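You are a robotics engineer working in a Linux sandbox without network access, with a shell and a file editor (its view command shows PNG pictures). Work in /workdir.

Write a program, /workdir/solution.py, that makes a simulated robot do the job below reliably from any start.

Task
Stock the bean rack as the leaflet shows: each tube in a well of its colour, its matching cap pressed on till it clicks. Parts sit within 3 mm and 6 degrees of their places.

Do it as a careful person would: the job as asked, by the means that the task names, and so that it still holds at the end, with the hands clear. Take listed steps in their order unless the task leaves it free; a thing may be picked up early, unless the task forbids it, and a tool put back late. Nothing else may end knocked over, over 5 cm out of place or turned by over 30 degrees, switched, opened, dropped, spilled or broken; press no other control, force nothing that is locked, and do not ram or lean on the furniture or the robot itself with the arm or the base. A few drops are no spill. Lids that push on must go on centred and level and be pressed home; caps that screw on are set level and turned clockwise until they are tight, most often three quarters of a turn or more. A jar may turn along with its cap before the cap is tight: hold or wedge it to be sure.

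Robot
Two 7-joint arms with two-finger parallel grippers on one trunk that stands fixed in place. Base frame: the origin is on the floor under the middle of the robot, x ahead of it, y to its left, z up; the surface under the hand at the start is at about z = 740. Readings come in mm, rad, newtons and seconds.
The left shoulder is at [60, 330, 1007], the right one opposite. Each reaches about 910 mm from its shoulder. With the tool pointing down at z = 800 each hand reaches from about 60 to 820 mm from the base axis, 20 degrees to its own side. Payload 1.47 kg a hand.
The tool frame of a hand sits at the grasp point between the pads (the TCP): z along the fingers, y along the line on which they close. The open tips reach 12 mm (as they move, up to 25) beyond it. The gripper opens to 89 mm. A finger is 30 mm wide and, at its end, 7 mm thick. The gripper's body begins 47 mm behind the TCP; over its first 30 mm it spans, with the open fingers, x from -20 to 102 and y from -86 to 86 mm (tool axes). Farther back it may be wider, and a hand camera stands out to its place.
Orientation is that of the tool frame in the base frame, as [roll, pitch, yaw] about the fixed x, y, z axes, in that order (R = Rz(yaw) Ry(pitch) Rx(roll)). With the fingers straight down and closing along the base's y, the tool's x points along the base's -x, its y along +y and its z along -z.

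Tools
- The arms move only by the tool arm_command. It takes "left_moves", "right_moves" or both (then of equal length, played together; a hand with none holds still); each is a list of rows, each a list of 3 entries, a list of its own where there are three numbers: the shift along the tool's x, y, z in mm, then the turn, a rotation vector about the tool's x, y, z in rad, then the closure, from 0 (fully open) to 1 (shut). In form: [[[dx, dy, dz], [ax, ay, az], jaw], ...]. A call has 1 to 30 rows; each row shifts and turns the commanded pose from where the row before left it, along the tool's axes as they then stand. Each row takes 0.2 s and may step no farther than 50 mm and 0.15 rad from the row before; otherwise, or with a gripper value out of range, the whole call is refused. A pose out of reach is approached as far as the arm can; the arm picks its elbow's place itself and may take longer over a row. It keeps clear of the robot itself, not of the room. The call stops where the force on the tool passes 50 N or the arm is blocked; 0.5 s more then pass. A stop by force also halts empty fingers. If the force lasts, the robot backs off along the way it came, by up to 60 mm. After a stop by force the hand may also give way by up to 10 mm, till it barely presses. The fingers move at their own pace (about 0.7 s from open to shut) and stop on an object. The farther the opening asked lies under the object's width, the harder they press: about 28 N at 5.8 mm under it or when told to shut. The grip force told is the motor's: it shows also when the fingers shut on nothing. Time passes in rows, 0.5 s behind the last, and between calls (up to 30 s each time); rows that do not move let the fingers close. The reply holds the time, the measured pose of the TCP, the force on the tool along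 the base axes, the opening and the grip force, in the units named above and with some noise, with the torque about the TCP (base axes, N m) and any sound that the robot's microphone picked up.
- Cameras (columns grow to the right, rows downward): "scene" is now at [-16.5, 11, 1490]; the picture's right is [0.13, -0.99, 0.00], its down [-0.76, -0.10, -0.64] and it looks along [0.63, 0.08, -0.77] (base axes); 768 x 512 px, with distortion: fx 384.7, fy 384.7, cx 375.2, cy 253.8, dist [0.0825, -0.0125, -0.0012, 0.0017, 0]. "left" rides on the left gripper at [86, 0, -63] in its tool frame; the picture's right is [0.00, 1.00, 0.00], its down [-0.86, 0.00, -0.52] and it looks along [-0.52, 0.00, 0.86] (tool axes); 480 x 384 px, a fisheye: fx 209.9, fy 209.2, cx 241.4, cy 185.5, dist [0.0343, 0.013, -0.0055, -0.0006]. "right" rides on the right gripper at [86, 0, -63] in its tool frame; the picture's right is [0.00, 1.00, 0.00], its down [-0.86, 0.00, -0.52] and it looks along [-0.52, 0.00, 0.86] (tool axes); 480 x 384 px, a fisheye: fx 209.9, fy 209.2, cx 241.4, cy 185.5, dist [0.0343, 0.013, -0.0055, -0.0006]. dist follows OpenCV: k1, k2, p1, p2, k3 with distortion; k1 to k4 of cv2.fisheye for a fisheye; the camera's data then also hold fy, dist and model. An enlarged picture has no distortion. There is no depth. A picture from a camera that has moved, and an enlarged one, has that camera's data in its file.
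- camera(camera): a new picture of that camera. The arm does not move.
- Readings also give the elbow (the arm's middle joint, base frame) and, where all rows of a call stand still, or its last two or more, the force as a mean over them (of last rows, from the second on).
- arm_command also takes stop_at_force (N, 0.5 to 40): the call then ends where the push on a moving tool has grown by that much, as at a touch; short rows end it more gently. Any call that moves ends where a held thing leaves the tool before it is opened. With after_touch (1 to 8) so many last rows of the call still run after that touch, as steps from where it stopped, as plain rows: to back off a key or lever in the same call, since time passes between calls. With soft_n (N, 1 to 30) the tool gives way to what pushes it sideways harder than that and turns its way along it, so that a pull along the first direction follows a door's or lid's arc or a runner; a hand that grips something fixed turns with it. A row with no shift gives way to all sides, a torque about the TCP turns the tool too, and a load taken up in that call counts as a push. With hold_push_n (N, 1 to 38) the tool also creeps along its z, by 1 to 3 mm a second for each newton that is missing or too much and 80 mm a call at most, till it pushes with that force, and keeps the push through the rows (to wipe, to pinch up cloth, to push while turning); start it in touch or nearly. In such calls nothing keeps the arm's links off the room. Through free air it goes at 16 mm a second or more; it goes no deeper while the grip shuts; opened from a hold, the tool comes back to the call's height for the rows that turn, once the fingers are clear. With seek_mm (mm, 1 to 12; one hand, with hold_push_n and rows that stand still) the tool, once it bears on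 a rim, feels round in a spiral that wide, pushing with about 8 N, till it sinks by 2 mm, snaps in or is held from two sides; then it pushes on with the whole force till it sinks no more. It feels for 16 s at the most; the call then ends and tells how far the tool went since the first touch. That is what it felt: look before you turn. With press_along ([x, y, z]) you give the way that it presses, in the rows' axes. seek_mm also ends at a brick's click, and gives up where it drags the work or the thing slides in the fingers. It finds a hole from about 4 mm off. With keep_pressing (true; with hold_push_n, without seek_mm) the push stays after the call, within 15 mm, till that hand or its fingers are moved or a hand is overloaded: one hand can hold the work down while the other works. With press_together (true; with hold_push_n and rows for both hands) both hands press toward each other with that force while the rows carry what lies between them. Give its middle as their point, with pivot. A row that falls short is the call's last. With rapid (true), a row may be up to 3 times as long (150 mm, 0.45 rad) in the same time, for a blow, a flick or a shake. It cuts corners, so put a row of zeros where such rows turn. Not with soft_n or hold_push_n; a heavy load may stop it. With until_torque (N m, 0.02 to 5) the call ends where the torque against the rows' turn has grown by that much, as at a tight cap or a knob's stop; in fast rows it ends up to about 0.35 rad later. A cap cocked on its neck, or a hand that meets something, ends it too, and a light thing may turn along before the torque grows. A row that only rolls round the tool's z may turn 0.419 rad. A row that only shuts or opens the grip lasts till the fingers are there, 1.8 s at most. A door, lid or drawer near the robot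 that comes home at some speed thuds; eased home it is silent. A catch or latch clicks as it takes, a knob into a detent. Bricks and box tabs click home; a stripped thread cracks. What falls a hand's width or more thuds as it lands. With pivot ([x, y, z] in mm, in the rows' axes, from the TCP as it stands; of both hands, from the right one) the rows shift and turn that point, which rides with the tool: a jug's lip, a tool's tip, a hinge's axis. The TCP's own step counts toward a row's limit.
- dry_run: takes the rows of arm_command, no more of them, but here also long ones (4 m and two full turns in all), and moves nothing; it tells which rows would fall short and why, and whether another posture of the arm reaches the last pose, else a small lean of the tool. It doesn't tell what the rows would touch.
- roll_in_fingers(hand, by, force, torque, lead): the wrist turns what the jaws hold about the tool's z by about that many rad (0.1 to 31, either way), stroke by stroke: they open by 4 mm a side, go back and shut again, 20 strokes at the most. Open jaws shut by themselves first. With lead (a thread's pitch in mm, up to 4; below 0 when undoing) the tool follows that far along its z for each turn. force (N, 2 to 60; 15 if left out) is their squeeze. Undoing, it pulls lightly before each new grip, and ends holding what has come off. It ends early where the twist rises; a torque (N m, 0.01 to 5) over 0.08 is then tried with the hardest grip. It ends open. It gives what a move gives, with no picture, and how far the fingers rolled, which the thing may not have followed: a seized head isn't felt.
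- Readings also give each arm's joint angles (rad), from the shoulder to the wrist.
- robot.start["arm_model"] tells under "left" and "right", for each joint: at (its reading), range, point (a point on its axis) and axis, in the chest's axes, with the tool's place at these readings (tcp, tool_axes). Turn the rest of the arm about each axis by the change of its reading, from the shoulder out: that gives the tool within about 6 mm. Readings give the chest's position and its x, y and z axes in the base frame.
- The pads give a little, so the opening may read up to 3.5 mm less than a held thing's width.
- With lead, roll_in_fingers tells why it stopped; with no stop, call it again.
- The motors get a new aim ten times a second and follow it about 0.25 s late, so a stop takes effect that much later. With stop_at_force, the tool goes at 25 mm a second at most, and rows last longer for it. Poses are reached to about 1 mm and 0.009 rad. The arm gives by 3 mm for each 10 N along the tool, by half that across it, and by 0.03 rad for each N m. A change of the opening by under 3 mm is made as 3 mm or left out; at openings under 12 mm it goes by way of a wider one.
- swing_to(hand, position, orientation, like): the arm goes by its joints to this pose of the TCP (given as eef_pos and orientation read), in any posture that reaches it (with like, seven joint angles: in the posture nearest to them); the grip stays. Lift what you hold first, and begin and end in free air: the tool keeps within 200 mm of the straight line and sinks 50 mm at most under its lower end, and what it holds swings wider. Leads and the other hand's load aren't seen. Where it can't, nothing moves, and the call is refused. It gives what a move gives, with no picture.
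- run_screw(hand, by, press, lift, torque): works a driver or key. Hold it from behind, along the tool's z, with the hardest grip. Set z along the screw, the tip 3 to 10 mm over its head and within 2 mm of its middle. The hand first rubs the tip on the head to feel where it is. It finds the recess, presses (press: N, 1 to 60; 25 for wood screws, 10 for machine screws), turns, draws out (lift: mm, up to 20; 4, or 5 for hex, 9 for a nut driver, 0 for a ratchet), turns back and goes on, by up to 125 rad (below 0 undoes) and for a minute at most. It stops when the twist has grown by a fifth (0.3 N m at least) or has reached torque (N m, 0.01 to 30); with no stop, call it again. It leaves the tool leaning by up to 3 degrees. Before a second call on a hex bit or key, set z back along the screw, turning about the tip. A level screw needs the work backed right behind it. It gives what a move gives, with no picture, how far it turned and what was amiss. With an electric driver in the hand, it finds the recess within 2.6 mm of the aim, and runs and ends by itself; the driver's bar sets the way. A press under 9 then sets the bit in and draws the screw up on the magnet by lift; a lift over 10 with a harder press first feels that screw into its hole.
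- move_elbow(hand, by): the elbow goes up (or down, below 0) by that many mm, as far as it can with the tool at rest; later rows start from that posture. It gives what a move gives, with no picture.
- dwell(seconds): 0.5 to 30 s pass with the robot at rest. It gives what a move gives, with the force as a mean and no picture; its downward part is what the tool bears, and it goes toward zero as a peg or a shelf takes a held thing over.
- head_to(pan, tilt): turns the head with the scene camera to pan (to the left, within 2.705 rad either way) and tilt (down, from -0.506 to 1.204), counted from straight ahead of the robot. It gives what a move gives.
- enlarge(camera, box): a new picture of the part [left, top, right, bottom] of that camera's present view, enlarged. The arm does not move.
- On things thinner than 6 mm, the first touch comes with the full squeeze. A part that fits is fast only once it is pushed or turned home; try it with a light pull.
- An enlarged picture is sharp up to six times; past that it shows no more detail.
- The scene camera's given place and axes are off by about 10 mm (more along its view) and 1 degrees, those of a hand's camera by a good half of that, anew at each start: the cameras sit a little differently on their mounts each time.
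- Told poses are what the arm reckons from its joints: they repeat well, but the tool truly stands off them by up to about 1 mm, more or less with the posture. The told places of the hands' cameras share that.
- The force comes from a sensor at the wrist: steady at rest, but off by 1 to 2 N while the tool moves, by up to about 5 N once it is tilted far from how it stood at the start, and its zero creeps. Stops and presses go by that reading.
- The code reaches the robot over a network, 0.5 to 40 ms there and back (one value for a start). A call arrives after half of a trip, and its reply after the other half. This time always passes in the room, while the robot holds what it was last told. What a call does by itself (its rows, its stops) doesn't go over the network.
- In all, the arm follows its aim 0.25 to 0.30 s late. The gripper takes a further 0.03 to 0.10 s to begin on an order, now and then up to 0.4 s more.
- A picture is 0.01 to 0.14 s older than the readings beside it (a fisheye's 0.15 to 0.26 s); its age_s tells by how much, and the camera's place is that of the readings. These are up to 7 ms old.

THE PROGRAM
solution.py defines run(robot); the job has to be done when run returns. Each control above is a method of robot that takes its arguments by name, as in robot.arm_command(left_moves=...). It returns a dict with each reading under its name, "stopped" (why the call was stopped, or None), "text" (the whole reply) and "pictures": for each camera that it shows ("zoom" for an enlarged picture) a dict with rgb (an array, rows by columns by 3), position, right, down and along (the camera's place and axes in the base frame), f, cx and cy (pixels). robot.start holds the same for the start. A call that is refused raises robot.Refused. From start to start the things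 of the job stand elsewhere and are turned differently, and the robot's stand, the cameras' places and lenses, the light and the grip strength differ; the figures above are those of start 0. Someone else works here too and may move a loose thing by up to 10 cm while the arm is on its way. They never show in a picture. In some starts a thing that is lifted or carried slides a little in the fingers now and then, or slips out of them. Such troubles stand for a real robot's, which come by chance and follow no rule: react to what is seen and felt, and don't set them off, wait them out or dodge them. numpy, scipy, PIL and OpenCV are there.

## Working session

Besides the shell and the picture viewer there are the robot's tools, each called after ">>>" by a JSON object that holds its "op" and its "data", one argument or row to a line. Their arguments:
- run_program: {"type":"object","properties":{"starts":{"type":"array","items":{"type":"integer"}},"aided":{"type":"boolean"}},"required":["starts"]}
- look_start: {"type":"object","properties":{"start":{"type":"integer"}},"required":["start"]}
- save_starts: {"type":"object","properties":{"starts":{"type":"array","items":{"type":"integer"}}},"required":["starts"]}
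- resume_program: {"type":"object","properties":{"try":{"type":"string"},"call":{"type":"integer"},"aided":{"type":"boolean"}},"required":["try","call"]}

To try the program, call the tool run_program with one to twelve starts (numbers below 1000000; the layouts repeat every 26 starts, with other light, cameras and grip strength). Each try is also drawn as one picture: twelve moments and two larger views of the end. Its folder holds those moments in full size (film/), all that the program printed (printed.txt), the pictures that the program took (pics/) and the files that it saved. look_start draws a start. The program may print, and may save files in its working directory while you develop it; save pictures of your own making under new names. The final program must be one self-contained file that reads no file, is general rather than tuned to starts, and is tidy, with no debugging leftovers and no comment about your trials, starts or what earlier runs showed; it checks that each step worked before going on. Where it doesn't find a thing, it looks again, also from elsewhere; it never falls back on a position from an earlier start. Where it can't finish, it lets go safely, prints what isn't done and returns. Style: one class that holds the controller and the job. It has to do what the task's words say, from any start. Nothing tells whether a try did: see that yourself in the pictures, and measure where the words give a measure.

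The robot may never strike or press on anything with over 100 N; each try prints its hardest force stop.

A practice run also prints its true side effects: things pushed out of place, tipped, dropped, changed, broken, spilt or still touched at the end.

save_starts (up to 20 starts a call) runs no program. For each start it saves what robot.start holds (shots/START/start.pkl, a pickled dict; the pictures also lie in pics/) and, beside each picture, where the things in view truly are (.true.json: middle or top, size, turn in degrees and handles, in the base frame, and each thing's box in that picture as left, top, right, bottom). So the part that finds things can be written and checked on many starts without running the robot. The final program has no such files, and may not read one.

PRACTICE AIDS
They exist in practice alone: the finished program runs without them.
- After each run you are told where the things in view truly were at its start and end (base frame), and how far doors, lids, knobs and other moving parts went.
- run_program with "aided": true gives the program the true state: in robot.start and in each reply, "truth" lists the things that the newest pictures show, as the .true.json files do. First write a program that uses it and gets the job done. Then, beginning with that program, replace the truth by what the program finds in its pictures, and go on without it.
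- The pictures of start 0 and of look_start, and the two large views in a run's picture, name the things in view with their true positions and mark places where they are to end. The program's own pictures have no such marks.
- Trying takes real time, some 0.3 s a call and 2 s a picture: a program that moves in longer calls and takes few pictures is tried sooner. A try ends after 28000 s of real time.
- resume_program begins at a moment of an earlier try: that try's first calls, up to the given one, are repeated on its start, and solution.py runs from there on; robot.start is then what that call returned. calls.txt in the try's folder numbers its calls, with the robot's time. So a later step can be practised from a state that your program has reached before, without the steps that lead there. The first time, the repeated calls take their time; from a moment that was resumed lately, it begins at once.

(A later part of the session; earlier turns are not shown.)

```bash
cd /workdir && python3 - <<'E'
import glob,re,numpy as np,collections
rows=[]
for f in sorted(glob.glob('runs/01[4567]_start*/out.txt')):
    seq=[]
    for l in open(f):
        if '=====' in l or 'END' in l:
            if seq: rows.append((f,seq)); seq=[]
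        if ' tap ' in l: seq.append(l.rstrip())
c=collections.Counter((s[0].split()[3],len(s)-1) for f,s in rows)
print(sorted(c.items()))
for f,s in rows:
    if len(s)>3:
        print(f)
        for l in s: print('  ',re.sub(r'\s+',' ',l))
E
```

```text
[(('cap', 1), 158), (('funnel', 1), 20), (('funnel', 2), 3), (('mister', 1), 16), (('mister', 2), 2), (('mister', 3), 2), (('mister', 4), 3), (('tube', 1), 140), (('tube', 2), 11), (('tube', 3), 3), (('tube', 4), 3), (('tube', 5), 1)]
runs/014_start12/out.txt
   1700 1817.3 tap mister from [0.33 0.05] at [ 0.38 0.83 17.31] tool [0.71 0.58] True [-0.1, -0.3, 2.1] [0.42, 0.03, 0.05]
   1707 1823.9 tap mister from [ 0.43 -0.85] at [ 0.4 0.34 17.52] tool [0.23 0.48] True [-0.1, 0.0, 1.8] [0.38, 0.0, 0.06]
   1711 1828.5 tap mister from [-0.77 -1.24] at [-0.27 -1.44 19.12] tool [-1.33 -0.63] True [0.2, -1.2, 2.4] [0.27, 0.04, 0.03]
   1714 1833.2 tap mister from [-1.27 -0.55] at [-0.67 1.57 13.31] tool [ 1.69 -0.26] False [1.6, 0.4, 1.7] [0.49, -0.16, 0.09]
   1715 1835.3 tap mister from [-0.67 1.57] at [-0.31 1.12 4.41] tool [ 1.16 -0.03] True [0.6, 0.0, 1.0] [0.43, -0.07, 0.08]
runs/014_start6/out.txt
   1130 1188.5 tap mister from [-0.5 -0.23] at [ 0.27 0.37 16.81] tool [ 0.36 -0.29] True [0.5, 1.1, -0.6] [-0.11, -0.06, 0.0]
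   1137 1195.4 tap mister from [-0.7 -0.53] at [ 0.19 -0.95 17.91] tool [-0.06 0.97] True [0.7, 1.0, -0.2] [-0.07, -0.12, 0.01]
   1140 1199.6 tap mister from [-1.95 0.06] at [-0.63 0.12 18.01] tool [-0.58 -0.27] True [1.4, 0.7, 0.0] [-0.1, -0.11, 0.0]
   1147 1207.3 tap mister from [0.12 0.09] at [ 0.22 0.19 12.51] tool [ 0.26 -0.12] False [0.0, 1.0, -0.6] [-0.14, -0.03, 0.01]
   1148 1210.1 tap mister from [0.22 0.19] at [0.62 0.19 1.21] tool [ 0.65 -0.02] True [0.1, 0.8, 0.1] [-0.1, 0.0, 0.0]
runs/015_start14/out.txt
    315 366.3 tap tube from [-0.53 0.47] at [ 0.7 0.27 16.27] tool [0.69 0.3 ] True [1.4, 0.0, -1.0] [-0.03, -0.22, 0.0]
    322 373.3 tap tube from [-0.93 0.17] at [ 0.16 -0.09 17.07] tool [0.05 0.18] True [1.8, 0.1, 0.2] [-0.03, -0.27, 0.0]
    329 380.3 tap tube from [-2.03 0.57] at [-1.93 0.47 18.47] tool [-1.03 -1.7 ] True [-0.1, 0.1, 0.6] [0.03, 0.02, 0.0]
    336 387.8 tap tube from [-0.9 -1.66] at [ 0.36 -0. 12.97] tool [0.26 0.26] False [1.8, 1.0, -0.2] [0.14, -0.25, -0.01]
    337 390.6 tap tube from [ 0.36 -0. ] at [-0.2 -0.47 1.07] tool [-0.47 0.19] True [0.3, 1.2, 0.9] [0.04, -0.07, 0.0]
runs/015_start17/out.txt
    410 457.9 tap tube from [0.51 0.27] at [-0.39 -0.07 15.79] tool [-0.17 -0.35] True [-0.8, -0.3, -0.6] [0.07, -0.05, -0.01]
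    414 462.7 tap tube from [1.41 0.17] at [ 1.01 0.83 17.39] tool [1.06 0.76] True [-0.9, -0.7, -0.1] [0.05, -0.03, 0.0]
    417 467.4 tap tube from [ 0.91 -1.13] at [ 0.09 -0.08 16.41] tool [-0.06 0.11] True [-0.6, -0.2, -0.2] [0.04, -0.07, 0.0]
    424 474.8 tap tube from [ 0.86 -1.63] at [ 0.14 -1.04 17.03] tool [-0.96 0.4 ] True [-1.7, 1.0, 0.0] [0.13, -0.02, -0.01]
    430 481.8 tap tube from [-0.14 0.87] at [-0.91 0.62 11.71] tool [ 0.36 -1.04] False [-0.4, -0.2, -0.6] [-0.01, -0.05, 0.0]
    431 484.1 tap tube from [-0.91 0.62] at [-0.71 0.72 0.61] tool [ 0.51 -0.87] False [-1.1, -0.7, 1.9] [0.04, -0.03, 0.0]
runs/015_start17/out.txt
   1464 1629.2 tap mister from [-0.04 0.01] at [-0.04 0.01 16.59] tool [-0.03 0.03] True [1.1, 0.6, -0.9] [-0.09, 0.15, 0.02]
   1468 1634.0 tap mister from [ 1.21 -0.1 ] at [ 0.56 0.11 17.29] tool [ 0.18 -0.54] True [1.0, 0.6, -0.8] [-0.09, 0.24, 0.01]
   1475 1641.7 tap mister from [-0.49 -0.8 ] at [-0.59 -0.2 11.99] tool [-0.12 0.61] False [1.7, 0.8, -0.8] [-0.08, 0.21, 0.03]
   1476 1644.3 tap mister from [-0.59 -0.2 ] at [-0.59 -0.4 0.99] tool [0.05 0.71] True [1.3, 0.7, 0.0] [-0.07, 0.2, 0.02]
runs/016_start19/out.txt
   1242 1349.2 tap mister from [0.05 0.47] at [-0.15 0.12 16.17] tool [-0.12 -0.16] True [-0.5, -0.2, -0.2] [0.05, 0.01, 0.0]
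   1249 1355.7 tap mister from [ 0.75 -1.13] at [ 0.45 -0.88 17.07] tool [0.2 0.96] True [-0.3, -0.2, 0.0] [0.08, 0.0, 0.0]
   1256 1362.8 tap mister from [1.45 1.07] at [ 0.25 0.42 16.77] tool [ 0.35 -0.34] True [-0.8, -0.5, -0.2] [0.07, 0.0, 0.01]
   1263 1370.3 tap mister from [-0.45 0.37] at [-0.35 0.17 12.77] tool [-0.3 -0.25] False [-0.1, -0.1, -0.6] [0.02, -0.01, 0.02]
   1264 1373.2 tap mister from [-0.35 0.17] at [-0.45 0.07 0.47] tool [-0.42 -0.18] True [-0.4, 0.0, 0.3] [0.03, -0.02, 0.0]
runs/016_start21/out.txt
    962 1085.0 tap tube from [0.53 0.01] at [-0.07 0.06 15.6 ] tool [ 0.01 -0.08] True [-0.7, 0.3, 0.0] [-0.07, -0.09, -0.02]
    969 1091.7 tap tube from [1.63 0.11] at [ 0.73 0.26 16.8 ] tool [0.59 0.51] True [-1.1, 0.4, 0.1] [-0.1, -0.07, -0.03]
    972 1096.3 tap tube from [ 0.13 -0.79] at [ 0.33 -0.19 12.21] tool [0. 0.38] False [-0.7, 0.3, -0.5] [-0.05, -0.1, -0.02]
    973 1098.6 tap tube from [ 0.33 -0.19] at [0.46 0.21 0.55] tool [0.42 0.29] False [-1.0, 0.9, 3.0] [0.0, -0.01, -0.02]
runs/016_start22/out.txt
    302 371.6 tap tube from [-0.41 -1.19] at [ 0.54 -0.01 15.88] tool [ 0.47 -0.26] True [0.7, 0.7, 0.4] [0.03, -0.01, 0.0]
    308 378.1 tap tube from [-0.91 -0.49] at [-0.13 0.01 16.29] tool [-0.12 0.05] True [1.8, 0.6, 0.5] [0.06, -0.16, 0.01]
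    315 385.4 tap tube from [-1.16 -1.68] at [-1.06 -1.58 17.78] tool [-0.13 1.9 ] True [-0.1, 0.1, 0.5] [-0.02, 0.02, 0.0]
    322 393.1 tap tube from [-1.26 0.02] at [-0.07 0.72 12.99] tool [-0.42 -0.59] False [2.4, 0.0, 0.6] [-0.01, -0.19, 0.0]
    323 395.6 tap tube from [-0.07 0.72] at [-0.37 0.62 -0.01] tool [-0.63 -0.36] False [2.4, 0.3, 1.9] [0.02, -0.15, 0.01]
runs/016_start22/out.txt
   1339 1524.1 tap mister from [0.34 0.87] at [-0.01 -0. 17.57] tool [0.01 0. ] True [0.4, -1.6, 1.2] [0.03, 0.02, 0.01]
   1346 1531.2 tap mister from [1.14 0.87] at [ 0.89 -0. 17.87] tool [-0.22 -0.86] True [-0.1, -1.6, 0.8] [-0.02, 0.01, 0.0]
   1353 1538.9 tap mister from [-0.96 0.87] at [-0.07 -0.32 13.48] tool [ 0.33 -0.02] False [1.7, -2.3, 0.9] [0.0, -0.18, 0.0]
   1354 1541.5 tap mister from [-0.07 -0.32] at [-0.01 -0.19 1.58] tool [ 0.18 -0.04] False [1.6, -2.5, 3.3] [0.03, -0.07, 0.02]
runs/017_start24/out.txt
    680 736.1 tap tube from [-0.21 0.13] at [-0.21 -0.07 16.62] tool [0.07 0.21] True [0.3, -0.5, -1.4] [0.05, 0.06, -0.01]
    683 740.2 tap tube from [0.59 0.63] at [ 0.32 -0.07 17.42] tool [ 0.07 -0.32] True [-0.1, -0.7, -1.2] [-0.01, 0.13, -0.02]
    688 746.2 tap tube from [-0.01 1.43] at [-0.1 1.14 17.72] tool [-1.14 0.1 ] True [0.0, -1.2, -0.8] [0.03, 0.08, -0.02]
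    691 750.9 tap tube from [-0.11 -1.07] at [-0.01 -0.57 12.52] tool [0.57 0.01] False [0.5, -0.5, -1.2] [0.06, 0.09, -0.02]
    692 753.5 tap tube from [-0.01 -0.57] at [ 0.09 -0.67 1.22] tool [ 0.67 -0.09] False [-0.3, -0.3, 1.4] [0.07, 0.09, -0.01]
runs/017_start25/out.txt
    340 381.1 tap tube from [0.08 0.26] at [ 0.28 0.26 15.03] tool [ 0.2 -0.32] True [-0.2, -0.1, -0.8] [0.0, -0.03, 0.02]
    343 385.6 tap tube from [-0.72 -0.74] at [-0.22 -0.24 15.63] tool [-0.15 0.29] True [0.1, 0.2, -0.8] [0.07, -0.03, 0.03]
    346 390.2 tap tube from [-1.32 0.66] at [-0.82 0.56 11.73] tool [-0.94 -0.33] False [-0.2, -0.2, -1.3] [0.02, -0.04, 0.03]
    347 392.6 tap tube from [-0.82 0.56] at [-0.62 0.36 -0.17] tool [-0.69 -0.19] False [-0.2, -0.3, -0.4] [0.04, -0.02, 0.03]
runs/017_start58/out.txt
    143 140.4 tap tube from [-0.29 -0.55] at [ 0.46 0.12 15.04] tool [ 0.34 -0.33] True [0.1, 0.2, -1.2] [0.0, -0.13, 0.0]
    150 148.4 tap tube from [-0.29 -1.05] at [ 0.06 -0.18 15.54] tool [0.14 0.13] True [0.1, 0.4, -0.3] [0.0, -0.19, 0.0]
    157 156.2 tap tube from [-0.69 -0.65] at [ 0.21 0.09 12.74] tool [ 0.14 -0.18] False [1.7, 0.3, -2.0] [0.01, -0.27, 0.0]
    158 158.8 tap tube from [0.21 0.09] at [-0.21 -0.06 -0.26] tool [-0.16 0.16] False [2.3, 0.5, 0.3] [-0.01, -0.26, 0.0]
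```

```bash
cd /workdir && ls runs/028_start83 runs/029_start83; cat runs/029_start83/printed.txt | head -120; tail -40 runs/029_start83/solution.py | cut -c1-250
```

```text
runs/028_start83:
calls.txt
film
film.png
pics
printed.txt
solution.py
state.pkl

runs/029_start83:
calls.txt
film
film.png
printed.txt
solution.py
[0 0 4] None [752.3, 9.5, 861.0] [3.14, 0.559, 1.834] [0.8, 1.3, 0.0] [-0.12, 0.1, -0.11] 
[0.1 0.1 1.6] None [752.3, 9.1, 863.8] [3.138, 0.559, 1.834] [0.5, 1.4, -0.1] [-0.14, 0.06, -0.08] 
[ 0.1  0.4 -1. ] None [752.6, 10.2, 862.3] [3.14, 0.559, 1.834] [0.6, 1.0, -0.1] [-0.09, 0.06, -0.09] 
[-0.2 -0.5  0.2] None [752.4, 9.1, 862.2] [3.14, 0.559, 1.834] [0.7, 1.0, 0.1] [-0.08, 0.1, -0.1] 
[ 0  0 -9] 4.5 [752.2, 10.1, 855.5] [3.141, 0.559, 1.834] [0.9, 1.0, -0.1] [-0.09, 0.12, -0.1] stopped in row 13 

[0 0 4] None [752.5, 9.0, 861.0] [3.138, 0.559, 1.833] [0.6, 1.2, -0.4] [-0.14, 0.08, -0.1] 
[-0.1  1.6  1.6] None [752.7, 11.6, 863.4] [3.138, 0.559, 1.834] [0.7, 1.1, -0.1] [-0.11, 0.09, -0.1] 
[-0.2 -0.8 -0.6] None [752.4, 10.1, 861.2] [3.14, 0.559, 1.834] [0.8, 1.3, 0.2] [-0.12, 0.11, -0.11] 
[0.  0.4 1.1] None [752.6, 10.1, 863.7] [3.14, 0.559, 1.834] [0.9, 1.6, 0.2] [-0.14, 0.12, -0.12] 
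[ 0  0 -9] 4.5 [752.6, 10.7, 854.0] [3.14, 0.559, 1.834] [0.6, 1.3, 0.0] [-0.12, 0.08, -0.09] 

[0 0 4] None [752.5, 10.6, 857.6] [3.14, 0.559, 1.834] [0.5, 1.3, -0.2] [-0.14, 0.08, -0.09] 
[ 0.9 -0.5  5. ] None [753.3, 11.0, 861.9] [3.14, 0.559, 1.834] [0.8, 1.3, -0.4] [-0.14, 0.1, -0.11] 
[ 0.1 -0.7  0.6] None [753.4, 9.7, 863.1] [3.138, 0.559, 1.834] [0.6, 1.3, -0.1] [-0.13, 0.08, -0.1] 
[ 0.   0.3 -0.4] None [753.4, 9.8, 862.8] [3.14, 0.559, 1.834] [0.5, 1.4, -0.2] [-0.16, 0.07, -0.09] 
[ 0  0 -9] 4.5 [752.6, 10.5, 856.2] [3.14, 0.559, 1.834] [0.5, 1.3, 0.2] [-0.12, 0.08, -0.09] stopped in row 13 

[0 0 4] None [752.8, 10.5, 861.0] [3.138, 0.559, 1.834] [0.6, 1.1, 0.1] [-0.1, 0.09, -0.09] 
[-1.4 -0.4  1.6] None [751.5, 9.1, 863.4] [3.138, 0.559, 1.834] [0.5, 1.4, -0.4] [-0.17, 0.06, -0.09] 
[-0.1  0.8 -0.6] None [751.6, 10.3, 861.8] [3.14, 0.559, 1.834] [0.6, 1.1, -0.2] [-0.13, 0.07, -0.08] 
[-0.2 -0.2  0.6] None [751.7, 10.0, 862.8] [3.14, 0.559, 1.834] [0.6, 1.2, -0.3] [-0.14, 0.06, -0.08] 
[ 0  0 -9] 4.5 [751.7, 11.3, 853.6] [3.14, 0.559, 1.834] [0.3, 1.2, 0.1] [-0.11, 0.05, -0.07] 

[0 0 4] None [751.6, 11.0, 857.4] [3.14, 0.559, 1.834] [0.6, 1.3, -0.6] [-0.17, 0.06, -0.09] 
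[0.8 0.6 5.2] None [752.4, 11.8, 862.0] [3.14, 0.559, 1.834] [0.9, 0.9, -0.3] [-0.1, 0.09, -0.09] 
[ 0.  -0.2  0.5] None [752.0, 10.7, 862.4] [3.14, 0.559, 1.834] [0.3, 1.3, -0.2] [-0.15, 0.05, -0.07] 
[0.3 0.7 0.2] None [752.1, 12.1, 863.3] [3.14, 0.559, 1.834] [0.5, 1.5, -0.1] [-0.16, 0.08, -0.09] 
[ 0  0 -9] 4.5 [751.7, 12.1, 852.1] [3.141, 0.562, 1.836] [1.1, -0.4, -1.0] [-0.31, 0.08, -0.1] 

[0 0 4] None [752.4, 12.9, 857.9] [3.138, 0.559, 1.834] [0.6, 1.5, -0.5] [-0.19, 0.08, -0.1] 
[ 0.  -4.3  4.7] None [752.3, 8.1, 862.9] [3.138, 0.559, 1.834] [0.8, 1.6, -0.1] [-0.18, 0.1, -0.12] 
[ 0.1  0.4 -0.2] None [752.3, 8.2, 862.5] [3.14, 0.559, 1.834] [0.5, 1.3, -0.2] [-0.15, 0.06, -0.09] 
[0.1 0.3 0.1] None [752.4, 9.0, 861.8] [3.14, 0.559, 1.834] [0.8, 1.2, -0.5] [-0.15, 0.1, -0.1] 
[ 0  0 -9] 4.5 [752.2, 8.8, 859.0] [3.14, 0.56, 1.835] [0.8, 1.1, 1.2] [-0.14, 0.09, -0.09] stopped in row 11 

import numpy as np
from scipy.spatial.transform import Rotation as R
def run(robot):
    st = dict(robot.start)
    def go(d, n=1, **k):
        F = R.from_euler("xyz", st["left_orientation"]).as_matrix()
        r = robot.arm_command(left_moves=[[(np.array(d) @ F / n).tolist(), [0, 0, 0], 1.0]] * n, **k); st.update(r)
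        print(np.round(d, 1), k.get("stop_at_force"), r["left_eef_pos"], r["left_orientation"], r["left_ft_force"], r["left_ft_torque"], (r["stopped"] or "")[:18])
    p0 = np.array(st["left_eef_pos"])
    for off in ([0, 0], [0, 1], [1, 0.5], [-1, 0.5], [0, 2], [0, -1]):
        go([0, 0, 4])
        for a in range(3):
            go((p0 + [*off, 5.5] - st["left_eef_pos"]) * (0.8 if a else 1))
        go([0, 0, -9], 13, stop_at_force=4.5)
        print()
```

```bash
cd /workdir && cat > dev/t40.py <<'E'
import glob,re,numpy as np,collections
np.set_printoptions(precision=2,suppress=True)
seqs=[]
for f in sorted(glob.glob('/workdir/runs/*/out.txt')):
    seq=[]
    for l in open(f):
        if ' tap ' in l and ' from ' in l:
            v=[np.array(x.replace(',',' ').split(),float) for x in re.findall(r'\[([^\]]*)\]',l)]
            seq.append(dict(kind=l.split()[3],s=v[0],r=v[1],stop='True' in l,F=v[3],T=v[4]))
        elif seq and ' ! ' not in l:
            seqs.append((f,seq)); seq=[]
if __name__=='__main__':
    print(len(seqs))
    for kind in ('cap','tube','mister','funnel'):
        d=np.array([s[0]['r'][:2]-s[0]['s'] for f,s in seqs if s[0]['kind']==kind and not s[0]['stop']])
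        e=np.array([s[-1]['r'][:2] for f,s in seqs if s[0]['kind']==kind])
        print(kind,len(d),'drift',np.percentile(np.linalg.norm(d,axis=1),[50,75,90,97]),'final',np.percentile(np.linalg.norm(e,axis=1),[50,75,90,97]), collections.Counter(len(s)-1 for f,s in seqs if s[0]['kind']==kind))
    for f,s in seqs:
        if len(s)>2 :
            c=s[-1]['r'][:2]
            print(f.split('/')[3],s[0]['kind'],s[-1]['r'],' | '.join('ds %.1f dr %.1f z %.1f along %.1f'%(np.linalg.norm(t['s']-c),np.linalg.norm(t['r'][:2]-c),t['r'][2],(t['r'][:2]-t['s'])@(c-t['s'])/np.linalg.norm(c-t['s'])) for t in s[:-1]))
E
python3 dev/t40.py
```

```text
424
cap 184 drift [0.37 0.61 0.88 1.06] final [0.43 0.64 0.87 1.02] Counter({1: 184})
tube 166 drift [0.41 0.61 0.78 1.1 ] final [0.49 0.67 0.82 0.95] Counter({1: 168, 2: 12, 4: 3, 3: 3, 5: 1})
mister 18 drift [0.51 0.71 0.74 0.92] final [0.43 0.6  0.76 1.2 ] Counter({1: 19, 3: 3, 4: 3, 2: 2, 9: 1})
funnel 22 drift [0.34 0.67 0.73 0.83] final [0.49 0.6  0.8  1.4 ] Counter({1: 22, 2: 3})
012_start11 tube [-0.2   0.15  0.17] ds 1.2 dr 0.8 z 16.4 along 0.4 | ds 0.8 dr 0.4 z 12.6 along 0.4
012_start11 mister [-1.38 -0.09 18.23] ds 1.9 dr 1.2 z 17.6 along 0.6 | ds 2.8 dr 2.2 z 18.9 along 0.6 | ds 1.6 dr 1.1 z 18.5 along 0.9 | ds 2.0 dr 1.7 z 16.9 along 0.2 | ds 2.4 dr 2.3 z 18.7 along 0.1 | ds 0.7 dr 0.7 z 16.7 along 0.8 | ds 2.7 dr 3.0 z 19.7 along -0.2 | ds 2.4 dr 2.2 z 19.6 along 0.2 | ds 2.3 dr 2.1 z 19.4 along 0.2
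012_start11 mister [-0.5  -0.25  2.15] ds 0.8 dr 0.7 z 17.4 along 0.1 | ds 0.6 dr 0.7 z 18.1 along -0.1 | ds 0.8 dr 0.2 z 11.6 along 0.7
014_start11 tube [0.27 0.56 2.  ] ds 0.6 dr 0.1 z 17.2 along 0.5 | ds 1.4 dr 0.9 z 12.4 along 0.6
014_start12 tube [-0.21  0.11  0.33] ds 1.2 dr 1.2 z 15.7 along 0.2 | ds 0.6 dr 0.3 z 12.6 along 0.5
014_start12 mister [-0.31  1.12  4.41] ds 1.2 dr 0.7 z 17.3 along 0.6 | ds 2.1 dr 1.1 z 17.5 along 1.1 | ds 2.4 dr 2.6 z 19.1 along -0.1 | ds 1.9 dr 0.6 z 13.3 along 2.1
014_start3 tube [0.03 0.1  0.24] ds 0.2 dr 0.2 z 15.4 along 0.4 | ds 1.5 dr 0.4 z 12.5 along 1.1
014_start3 mister [ 0.21 -0.43  0.97] ds 0.5 dr 0.6 z 16.6 along 0.1 | ds 0.4 dr 0.6 z 12.9 along -0.2
014_start6 mister [0.62 0.19 1.21] ds 1.2 dr 0.4 z 16.8 along 0.9 | ds 1.5 dr 1.2 z 17.9 along 0.6 | ds 2.6 dr 1.3 z 18.0 along 1.3 | ds 0.5 dr 0.4 z 12.5 along 0.1
014_start9 tube [-0.36  0.05  0.52] ds 0.7 dr 0.9 z 15.6 along -0.0 | ds 0.8 dr 0.5 z 12.3 along 1.0
015_start14 tube [-0.2  -0.47  1.07] ds 1.0 dr 1.2 z 16.3 along 0.6 | ds 1.0 dr 0.5 z 17.1 along 1.0 | ds 2.1 dr 2.0 z 18.5 along 0.1 | ds 1.4 dr 0.7 z 13.0 along 2.1
015_start15 tube [-0.56 -0.22  0.04] ds 1.2 dr 1.1 z 15.6 along 0.2 | ds 0.2 dr 0.4 z 11.9 along 0.6
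015_start15 tube [-0.33 -0.59 -0.09] ds 1.4 dr 0.9 z 15.4 along 0.5 | ds 0.3 dr 0.2 z 13.1 along 0.1
015_start15 funnel [-0.18  0.3   1.75] ds 0.5 dr 0.5 z 17.5 along 0.2 | ds 0.8 dr 0.4 z 12.7 along 0.4
015_start16 funnel [-0.04 -0.03  0.7 ] ds 0.4 dr 0.2 z 16.7 along 0.3 | ds 1.1 dr 0.4 z 12.4 along 1.0
015_start17 tube [-0.71  0.72  0.61] ds 1.3 dr 0.9 z 15.8 along 0.7 | ds 2.2 dr 1.7 z 17.4 along 0.6 | ds 2.5 dr 1.1 z 16.4 along 1.3 | ds 2.8 dr 2.0 z 17.0 along 0.9 | ds 0.6 dr 0.2 z 11.7 along 0.8
015_start17 tube [-0.63  0.29 -0.11] ds 1.9 dr 1.1 z 16.2 along 0.8 | ds 0.8 dr 0.3 z 12.0 along 0.5
015_start17 mister [-0.59 -0.4   0.99] ds 0.7 dr 0.7 z 16.6 along 0.0 | ds 1.8 dr 1.3 z 17.3 along 0.6 | ds 0.4 dr 0.2 z 12.0 along 0.6
016_start14 mister [0.06 0.41 0.92] ds 0.4 dr 0.8 z 16.7 along -0.3 | ds 0.6 dr 0.4 z 12.9 along 0.6
016_start19 mister [-0.45  0.07  0.47] ds 0.6 dr 0.3 z 16.2 along 0.4 | ds 1.7 dr 1.3 z 17.1 along 0.4 | ds 2.1 dr 0.8 z 16.8 along 1.4 | ds 0.3 dr 0.1 z 12.8 along 0.2
016_start21 tube [-0.25  0.09  0.55] ds 0.3 dr 0.7 z 15.8 along -0.2 | ds 0.5 dr 0.3 z 12.1 along 0.5
016_start21 tube [0.46 0.21 0.55] ds 0.2 dr 0.6 z 15.6 along 0.2 | ds 1.2 dr 0.3 z 16.8 along 0.9 | ds 1.1 dr 0.4 z 12.2 along 0.6
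016_start22 tube [-0.37  0.62 -0.01] ds 1.8 dr 1.1 z 15.9 along 1.2 | ds 1.2 dr 0.7 z 16.3 along 0.8 | ds 2.4 dr 2.3 z 17.8 along 0.1 | ds 1.1 dr 0.3 z 13.0 along 1.4
016_start22 mister [-0.01 -0.19  1.58] ds 1.1 dr 0.2 z 17.6 along 0.9 | ds 1.6 dr 0.9 z 17.9 along 0.8 | ds 1.4 dr 0.1 z 13.5 along 1.5
016_start23 tube [-0.07 -0.06  0.12] ds 0.3 dr 0.5 z 16.0 along -0.1 | ds 1.1 dr 0.2 z 12.9 along 1.1
017_start24 tube [ 0.09 -0.67  1.22] ds 0.9 dr 0.7 z 16.6 along 0.2 | ds 1.4 dr 0.6 z 17.4 along 0.8 | ds 2.1 dr 1.8 z 17.7 along 0.3 | ds 0.4 dr 0.1 z 12.5 along 0.5
017_start24 tube [-0.58  0.4   0.47] ds 1.8 dr 0.9 z 15.6 along 0.9 | ds 0.2 dr 0.4 z 13.0 along 0.2
017_start25 tube [-0.62  0.36 -0.17] ds 0.7 dr 0.9 z 15.0 along -0.2 | ds 1.1 dr 0.7 z 15.6 along 0.5 | ds 0.8 dr 0.3 z 11.7 along 0.5
017_start58 tube [-0.21 -0.06 -0.26] ds 0.5 dr 0.7 z 15.0 along 0.8 | ds 1.0 dr 0.3 z 15.5 along 0.9 | ds 0.8 dr 0.4 z 12.7 along 1.1
017_start61 tube [-0.09  0.4   0.11] ds 1.2 dr 0.9 z 15.1 along 0.2 | ds 0.5 dr 0.4 z 12.9 along 0.4
017_start61 funnel [-0.06  0.48  0.65] ds 0.9 dr 0.6 z 16.4 along 0.4 | ds 0.6 dr 0.4 z 12.5 along 0.2
```

```bash
cd /workdir && head -3 runs/029_start83/calls.txt | cut -c1-200; tail -33 runs/029_start83/calls.txt | cut -c1-140; cat runs/028_start83/printed.txt | head -20
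```

```text
1 3.8 s swing_to
2 7.4 s swing_to
3 8.4 s head_to
1164 1236.7 s arm_command
1165 1237.4 s arm_command
1166 1239.6 s arm_command
1167 1240.3 s arm_command
1168 1241.1 s arm_command
1169 1241.8 s arm_command
1170 1242.6 s arm_command
1171 1245.7 s arm_command
1172 1246.5 s arm_command
1173 1247.2 s arm_command
1174 1248.0 s arm_command
1175 1248.7 s arm_command
1176 1251.8 s arm_command
1177 1252.6 s arm_command
1178 1253.3 s arm_command
1179 1254.1 s arm_command
1180 1254.8 s arm_command
1181 1258.1 s arm_command
1182 1258.8 s arm_command
1183 1259.6 s arm_command
1184 1260.3 s arm_command
1185 1261.1 s arm_command
1186 1264.2 s arm_command
1187 1265.0 s arm_command
1188 1265.7 s arm_command
1189 1266.5 s arm_command
1190 1267.2 s arm_command
1191 1270.4 s arm_command
1192 1271.1 s arm_command
1193 1271.8 s arm_command
1194 1272.6 s arm_command
1195 1273.3 s arm_command
1196 1276.0 s arm_command
t: 1239.6
left_eef_pos: [752.4, 9.6, 857.1]
left_orientation: [3.14, 0.557, 1.834]
left_ft_force: [0.3, 1.8, 0.3]
left_ft_torque: [-0.02, 0.05, -0.07]
left_grip_width: 19.6
left_grip_force: 28.2
left_joint angles: [0.321, 0.972, 0.009, 1.03, 0.586, 0.895, 1.845]
left_elbow: [317.8, 244.1, 1129.0]
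right_eef_pos: [330.2, -520.0, 1030.3]
right_orientation: [-3.14, 0.003, -0.597]
right_ft_force: [-0.1, 0.7, 0.5]
right_ft_torque: [-0.14, 0.0, -0.02]
right_grip_width: 0.0
right_grip_force: 15.5
right_joint angles: [-0.613, -0.504, -0.002, 2.332, 0.002, 1.318, -0.017]
right_elbow: [-17.9, -275.0, 1289.0]
left joints allow a turn about the tool's z of: [5.411, -1.222]
chest position: [-0.1, 0.0, 1007.0]
chest axes: [[1.0, 0.0, 0.0], [0.0, 1.0, 0.0], [0.0, 0.0, 1.0]]
```

```bash
cd /workdir && cat > solution.py <<'E'
import numpy as np
from scipy.spatial.transform import Rotation as R
def run(robot):
    st = dict(robot.start)
    def go(d, n=1, quiet=False, **k):
        F = R.from_euler("xyz", st["left_orientation"]).as_matrix()
        r = robot.arm_command(left_moves=[[(np.array(d) @ F / n).tolist(), [0, 0, 0], 1.0]] * n, **k); st.update(r)
        if not quiet: print(np.round(d, 1), k, r["left_eef_pos"], r["left_orientation"], r["left_ft_force"], r["left_ft_torque"], (r["stopped"] or "")[:18])
        return r["stopped"]
    p0 = np.array(st["left_eef_pos"])
    robot.enlarge(camera="left", box=[140, 100, 340, 300])
    for off in ([0, 0], [0, 0.5], [1, 0], [-1.3, 0.3], [0, -0.7], [1.6, 1.5], [-2.2, 1.5], [0, 3.4], [0, 0]):
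        for a in range(4):
            go((p0 + [*off, 5.5] - st["left_eef_pos"]) * (0.8 if a > 1 else 1) * ([1, 1, 1] if a else [0, 0, 1]), quiet=a < 3)
        if go([0, 0, -9], 13, stop_at_force=4.5):
            go([0, 0, 851.5 - st["left_eef_pos"][2]], 10, stop_at_force=8)
        print()
    go([0, 0, 862 - st["left_eef_pos"][2]])
    robot.enlarge(camera="left", box=[140, 100, 340, 300])
E
```

```text
(no output)
```

>>> {"op": "resume_program", "data": {
  "try": "018_start83",
  "call": 1166
}}

```text
start 83: the program ran to its end; ended at 1313 s after 54 calls; force stops 0; side effects: cellar mister is still touched; picture: runs/030_start83/film.png
truly, at the start (base frame, mm): tube rack middle [656.0, -51.0, 763.0], turned -167.0 degrees; bean tube middle [546.0, 425.0, 755.0], turned -178.0 degrees; bean tube middle [710.0, 326.0, 799.0], turned -89.0 degrees; bean tube middle [557.0, 239.0, 799.0], turned 169.0 degrees; bean tube middle [750.0, 184.0, 799.0], turned 101.0 degrees; bean tube middle [644.0, 181.0, 799.0], turned -89.0 degrees; bean tube middle [622.0, 433.0, 755.0], turned 3.0 degrees; bean tube middle [712.0, 432.0, 755.0], turned 1.0 degrees; dosing funnel middle [555.0, -282.0, 773.0], turned -26.0 degrees; bean mister middle [554.0, 92.0, 755.0], turned 2.0 degrees; tube cap middle [730.0, -313.0, 758.0], turned 79.0 degrees; tube cap middle [552.0, -206.0, 758.0], turned 139.0 degrees; tube cap middle [671.0, -407.0, 758.0], turned -144.0 degrees; tube cap middle [548.0, -400.0, 758.0], turned 114.0 degrees; tube cap middle [749.0, -377.0, 758.0], turned 48.0 degrees; tube cap middle [722.0, -242.0, 758.0], turned -94.0 degrees
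truly, at the end (base frame, mm): tube rack middle [656.0, -51.0, 763.0], turned -167.0 degrees; bean tube middle [584.0, -96.0, 817.0], turned 175.0 degrees; bean tube middle [689.0, -72.0, 817.0], turned -121.0 degrees; bean tube middle [636.0, -84.0, 817.0], turned 167.0 degrees; bean tube middle [742.0, -60.0, 817.0], turned 83.0 degrees; bean tube middle [703.0, -11.0, 799.0], turned -121.0 degrees; bean tube middle [651.0, -24.0, 799.0], turned 79.0 degrees; bean tube middle [598.0, -35.0, 799.0], turned 60.0 degrees; dosing funnel middle [555.0, -282.0, 773.0], turned -26.0 degrees; bean mister middle [756.0, -1.0, 817.0], turned 50.0 degrees; tube cap middle [651.0, -24.0, 844.0], turned 123.0 degrees; tube cap middle [689.0, -72.0, 862.0], turned -119.0 degrees; tube cap middle [636.0, -84.0, 862.0], turned -98.0 degrees; tube cap middle [742.0, -60.0, 862.0], turned 132.0 degrees; tube cap middle [703.0, -11.0, 844.0], turned 93.0 degrees; tube cap middle [584.0, -96.0, 862.0], turned -49.0 degrees
52.4, 10.0, 862.6] [3.14, 0.558, 1.834] [0.6, 1.3, -0.2] [-0.14, 0.09, -0.09] 
[ 0  0 -9] {'stop_at_force': 4.5} [752.4, 10.0, 852.7] [3.14, 0.558, 1.834] [0.5, 0.9, -0.2] [-0.11, 0.07, -0.08] 

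[ 0.1 -0.2  0.2] {} [753.5, 8.6, 862.3] [3.14, 0.558, 1.834] [0.1, 1.4, 0.0] [-0.15, 0.03, -0.07] 
[ 0  0 -9] {'stop_at_force': 4.5} [752.8, 9.9, 856.4] [3.14, 0.558, 1.834] [0.2, 0.8, -0.3] [-0.08, 0.04, -0.05] stopped in row 13 
[ 0.   0.  -4.9] {'stop_at_force': 8} [752.6, 10.0, 852.4] [3.14, 0.558, 1.834] [0.2, 1.2, 0.2] [-0.09, 0.08, -0.07] 

[ 0.3  0.2 -0.1] {} [750.9, 9.8, 862.3] [3.14, 0.558, 1.834] [0.6, 0.9, -0.5] [-0.12, 0.08, -0.09] 
[ 0  0 -9] {'stop_at_force': 4.5} [751.4, 9.9, 852.4] [3.136, 0.56, 1.833] [1.1, 1.4, 0.4] [-0.14, 0.02, -0.08] 

[ 0.1  0.2 -0.1] {} [752.3, 8.6, 862.6] [3.14, 0.558, 1.834] [0.7, 1.4, -0.2] [-0.15, 0.1, -0.09] 
[ 0  0 -9] {'stop_at_force': 4.5} [752.2, 9.7, 852.6] [3.14, 0.558, 1.834] [0.7, 1.2, -0.2] [-0.1, 0.07, -0.09] 

[ 0.4  0.5 -0.6] {} [754.7, 11.4, 862.3] [3.14, 0.559, 1.834] [0.2, 1.3, -0.3] [-0.15, 0.03, -0.07] 
[ 0  0 -9] {'stop_at_force': 4.5} [753.3, 11.3, 857.2] [-3.138, 0.562, 1.836] [-0.1, 0.6, 0.1] [-0.14, 0.17, -0.1] stopped in row 12 
[ 0.   0.  -5.7] {'stop_at_force': 8} [753.8, 10.9, 857.6] [-3.14, 0.562, 1.833] [-2.8, 1.3, 6.2] [-0.17, 0.26, -0.11] 

[-0.3 -0.2  0.2] {} [750.7, 11.6, 863.3] [3.141, 0.559, 1.833] [0.5, 1.3, -0.4] [-0.16, 0.06, -0.09] 
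[ 0  0 -9] {'stop_at_force': 4.5} [750.8, 11.0, 857.9] [3.136, 0.56, 1.831] [1.8, 1.1, 0.2] [-0.2, -0.09, -0.07] stopped in row 13 
[ 0.   0.  -6.4] {'stop_at_force': 8} [750.9, 11.7, 852.4] [3.134, 0.561, 1.831] [3.5, 0.5, 1.0] [-0.15, -0.09, -0.09] 

[0.2 0.4 0. ] {} [753.5, 13.7, 862.4] [-3.141, 0.558, 1.834] [0.7, 1.2, 0.1] [-0.11, 0.1, -0.09] 
[ 0  0 -9] {'stop_at_force': 4.5} [752.0, 12.8, 856.1] [-3.138, 0.562, 1.835] [0.1, 1.0, -0.1] [-0.12, 0.1, -0.07] stopped in row 13 
[ 0.   0.  -4.6] {'stop_at_force': 8} [752.7, 12.8, 856.6] [-3.137, 0.563, 1.835] [-3.6, 1.6, 5.7] [-0.16, 0.31, -0.11] 

[-0.2 -0.3  0.4] {} [752.6, 9.6, 863.1] [3.141, 0.562, 1.833] [0.6, 0.9, -0.3] [-0.09, 0.08, -0.09] 
[ 0  0 -9] {'stop_at_force': 4.5} [752.5, 9.6, 858.5] [3.141, 0.564, 1.833] [0.7, 1.0, 1.2] [-0.13, 0.04, -0.07] stopped in row 13 
[ 0.  0. -7.] {'stop_at_force': 8} [752.6, 9.5, 858.6] [3.138, 0.562, 1.829] [0.8, 1.1, 1.1] [-0.11, 0.05, -0.08] stopped in row 10 

[0.  0.  3.4] {} [752.4, 9.6, 861.6] [3.14, 0.562, 1.829] [0.5, 1.0, -0.3] [-0.1, 0.07, -0.08]
```

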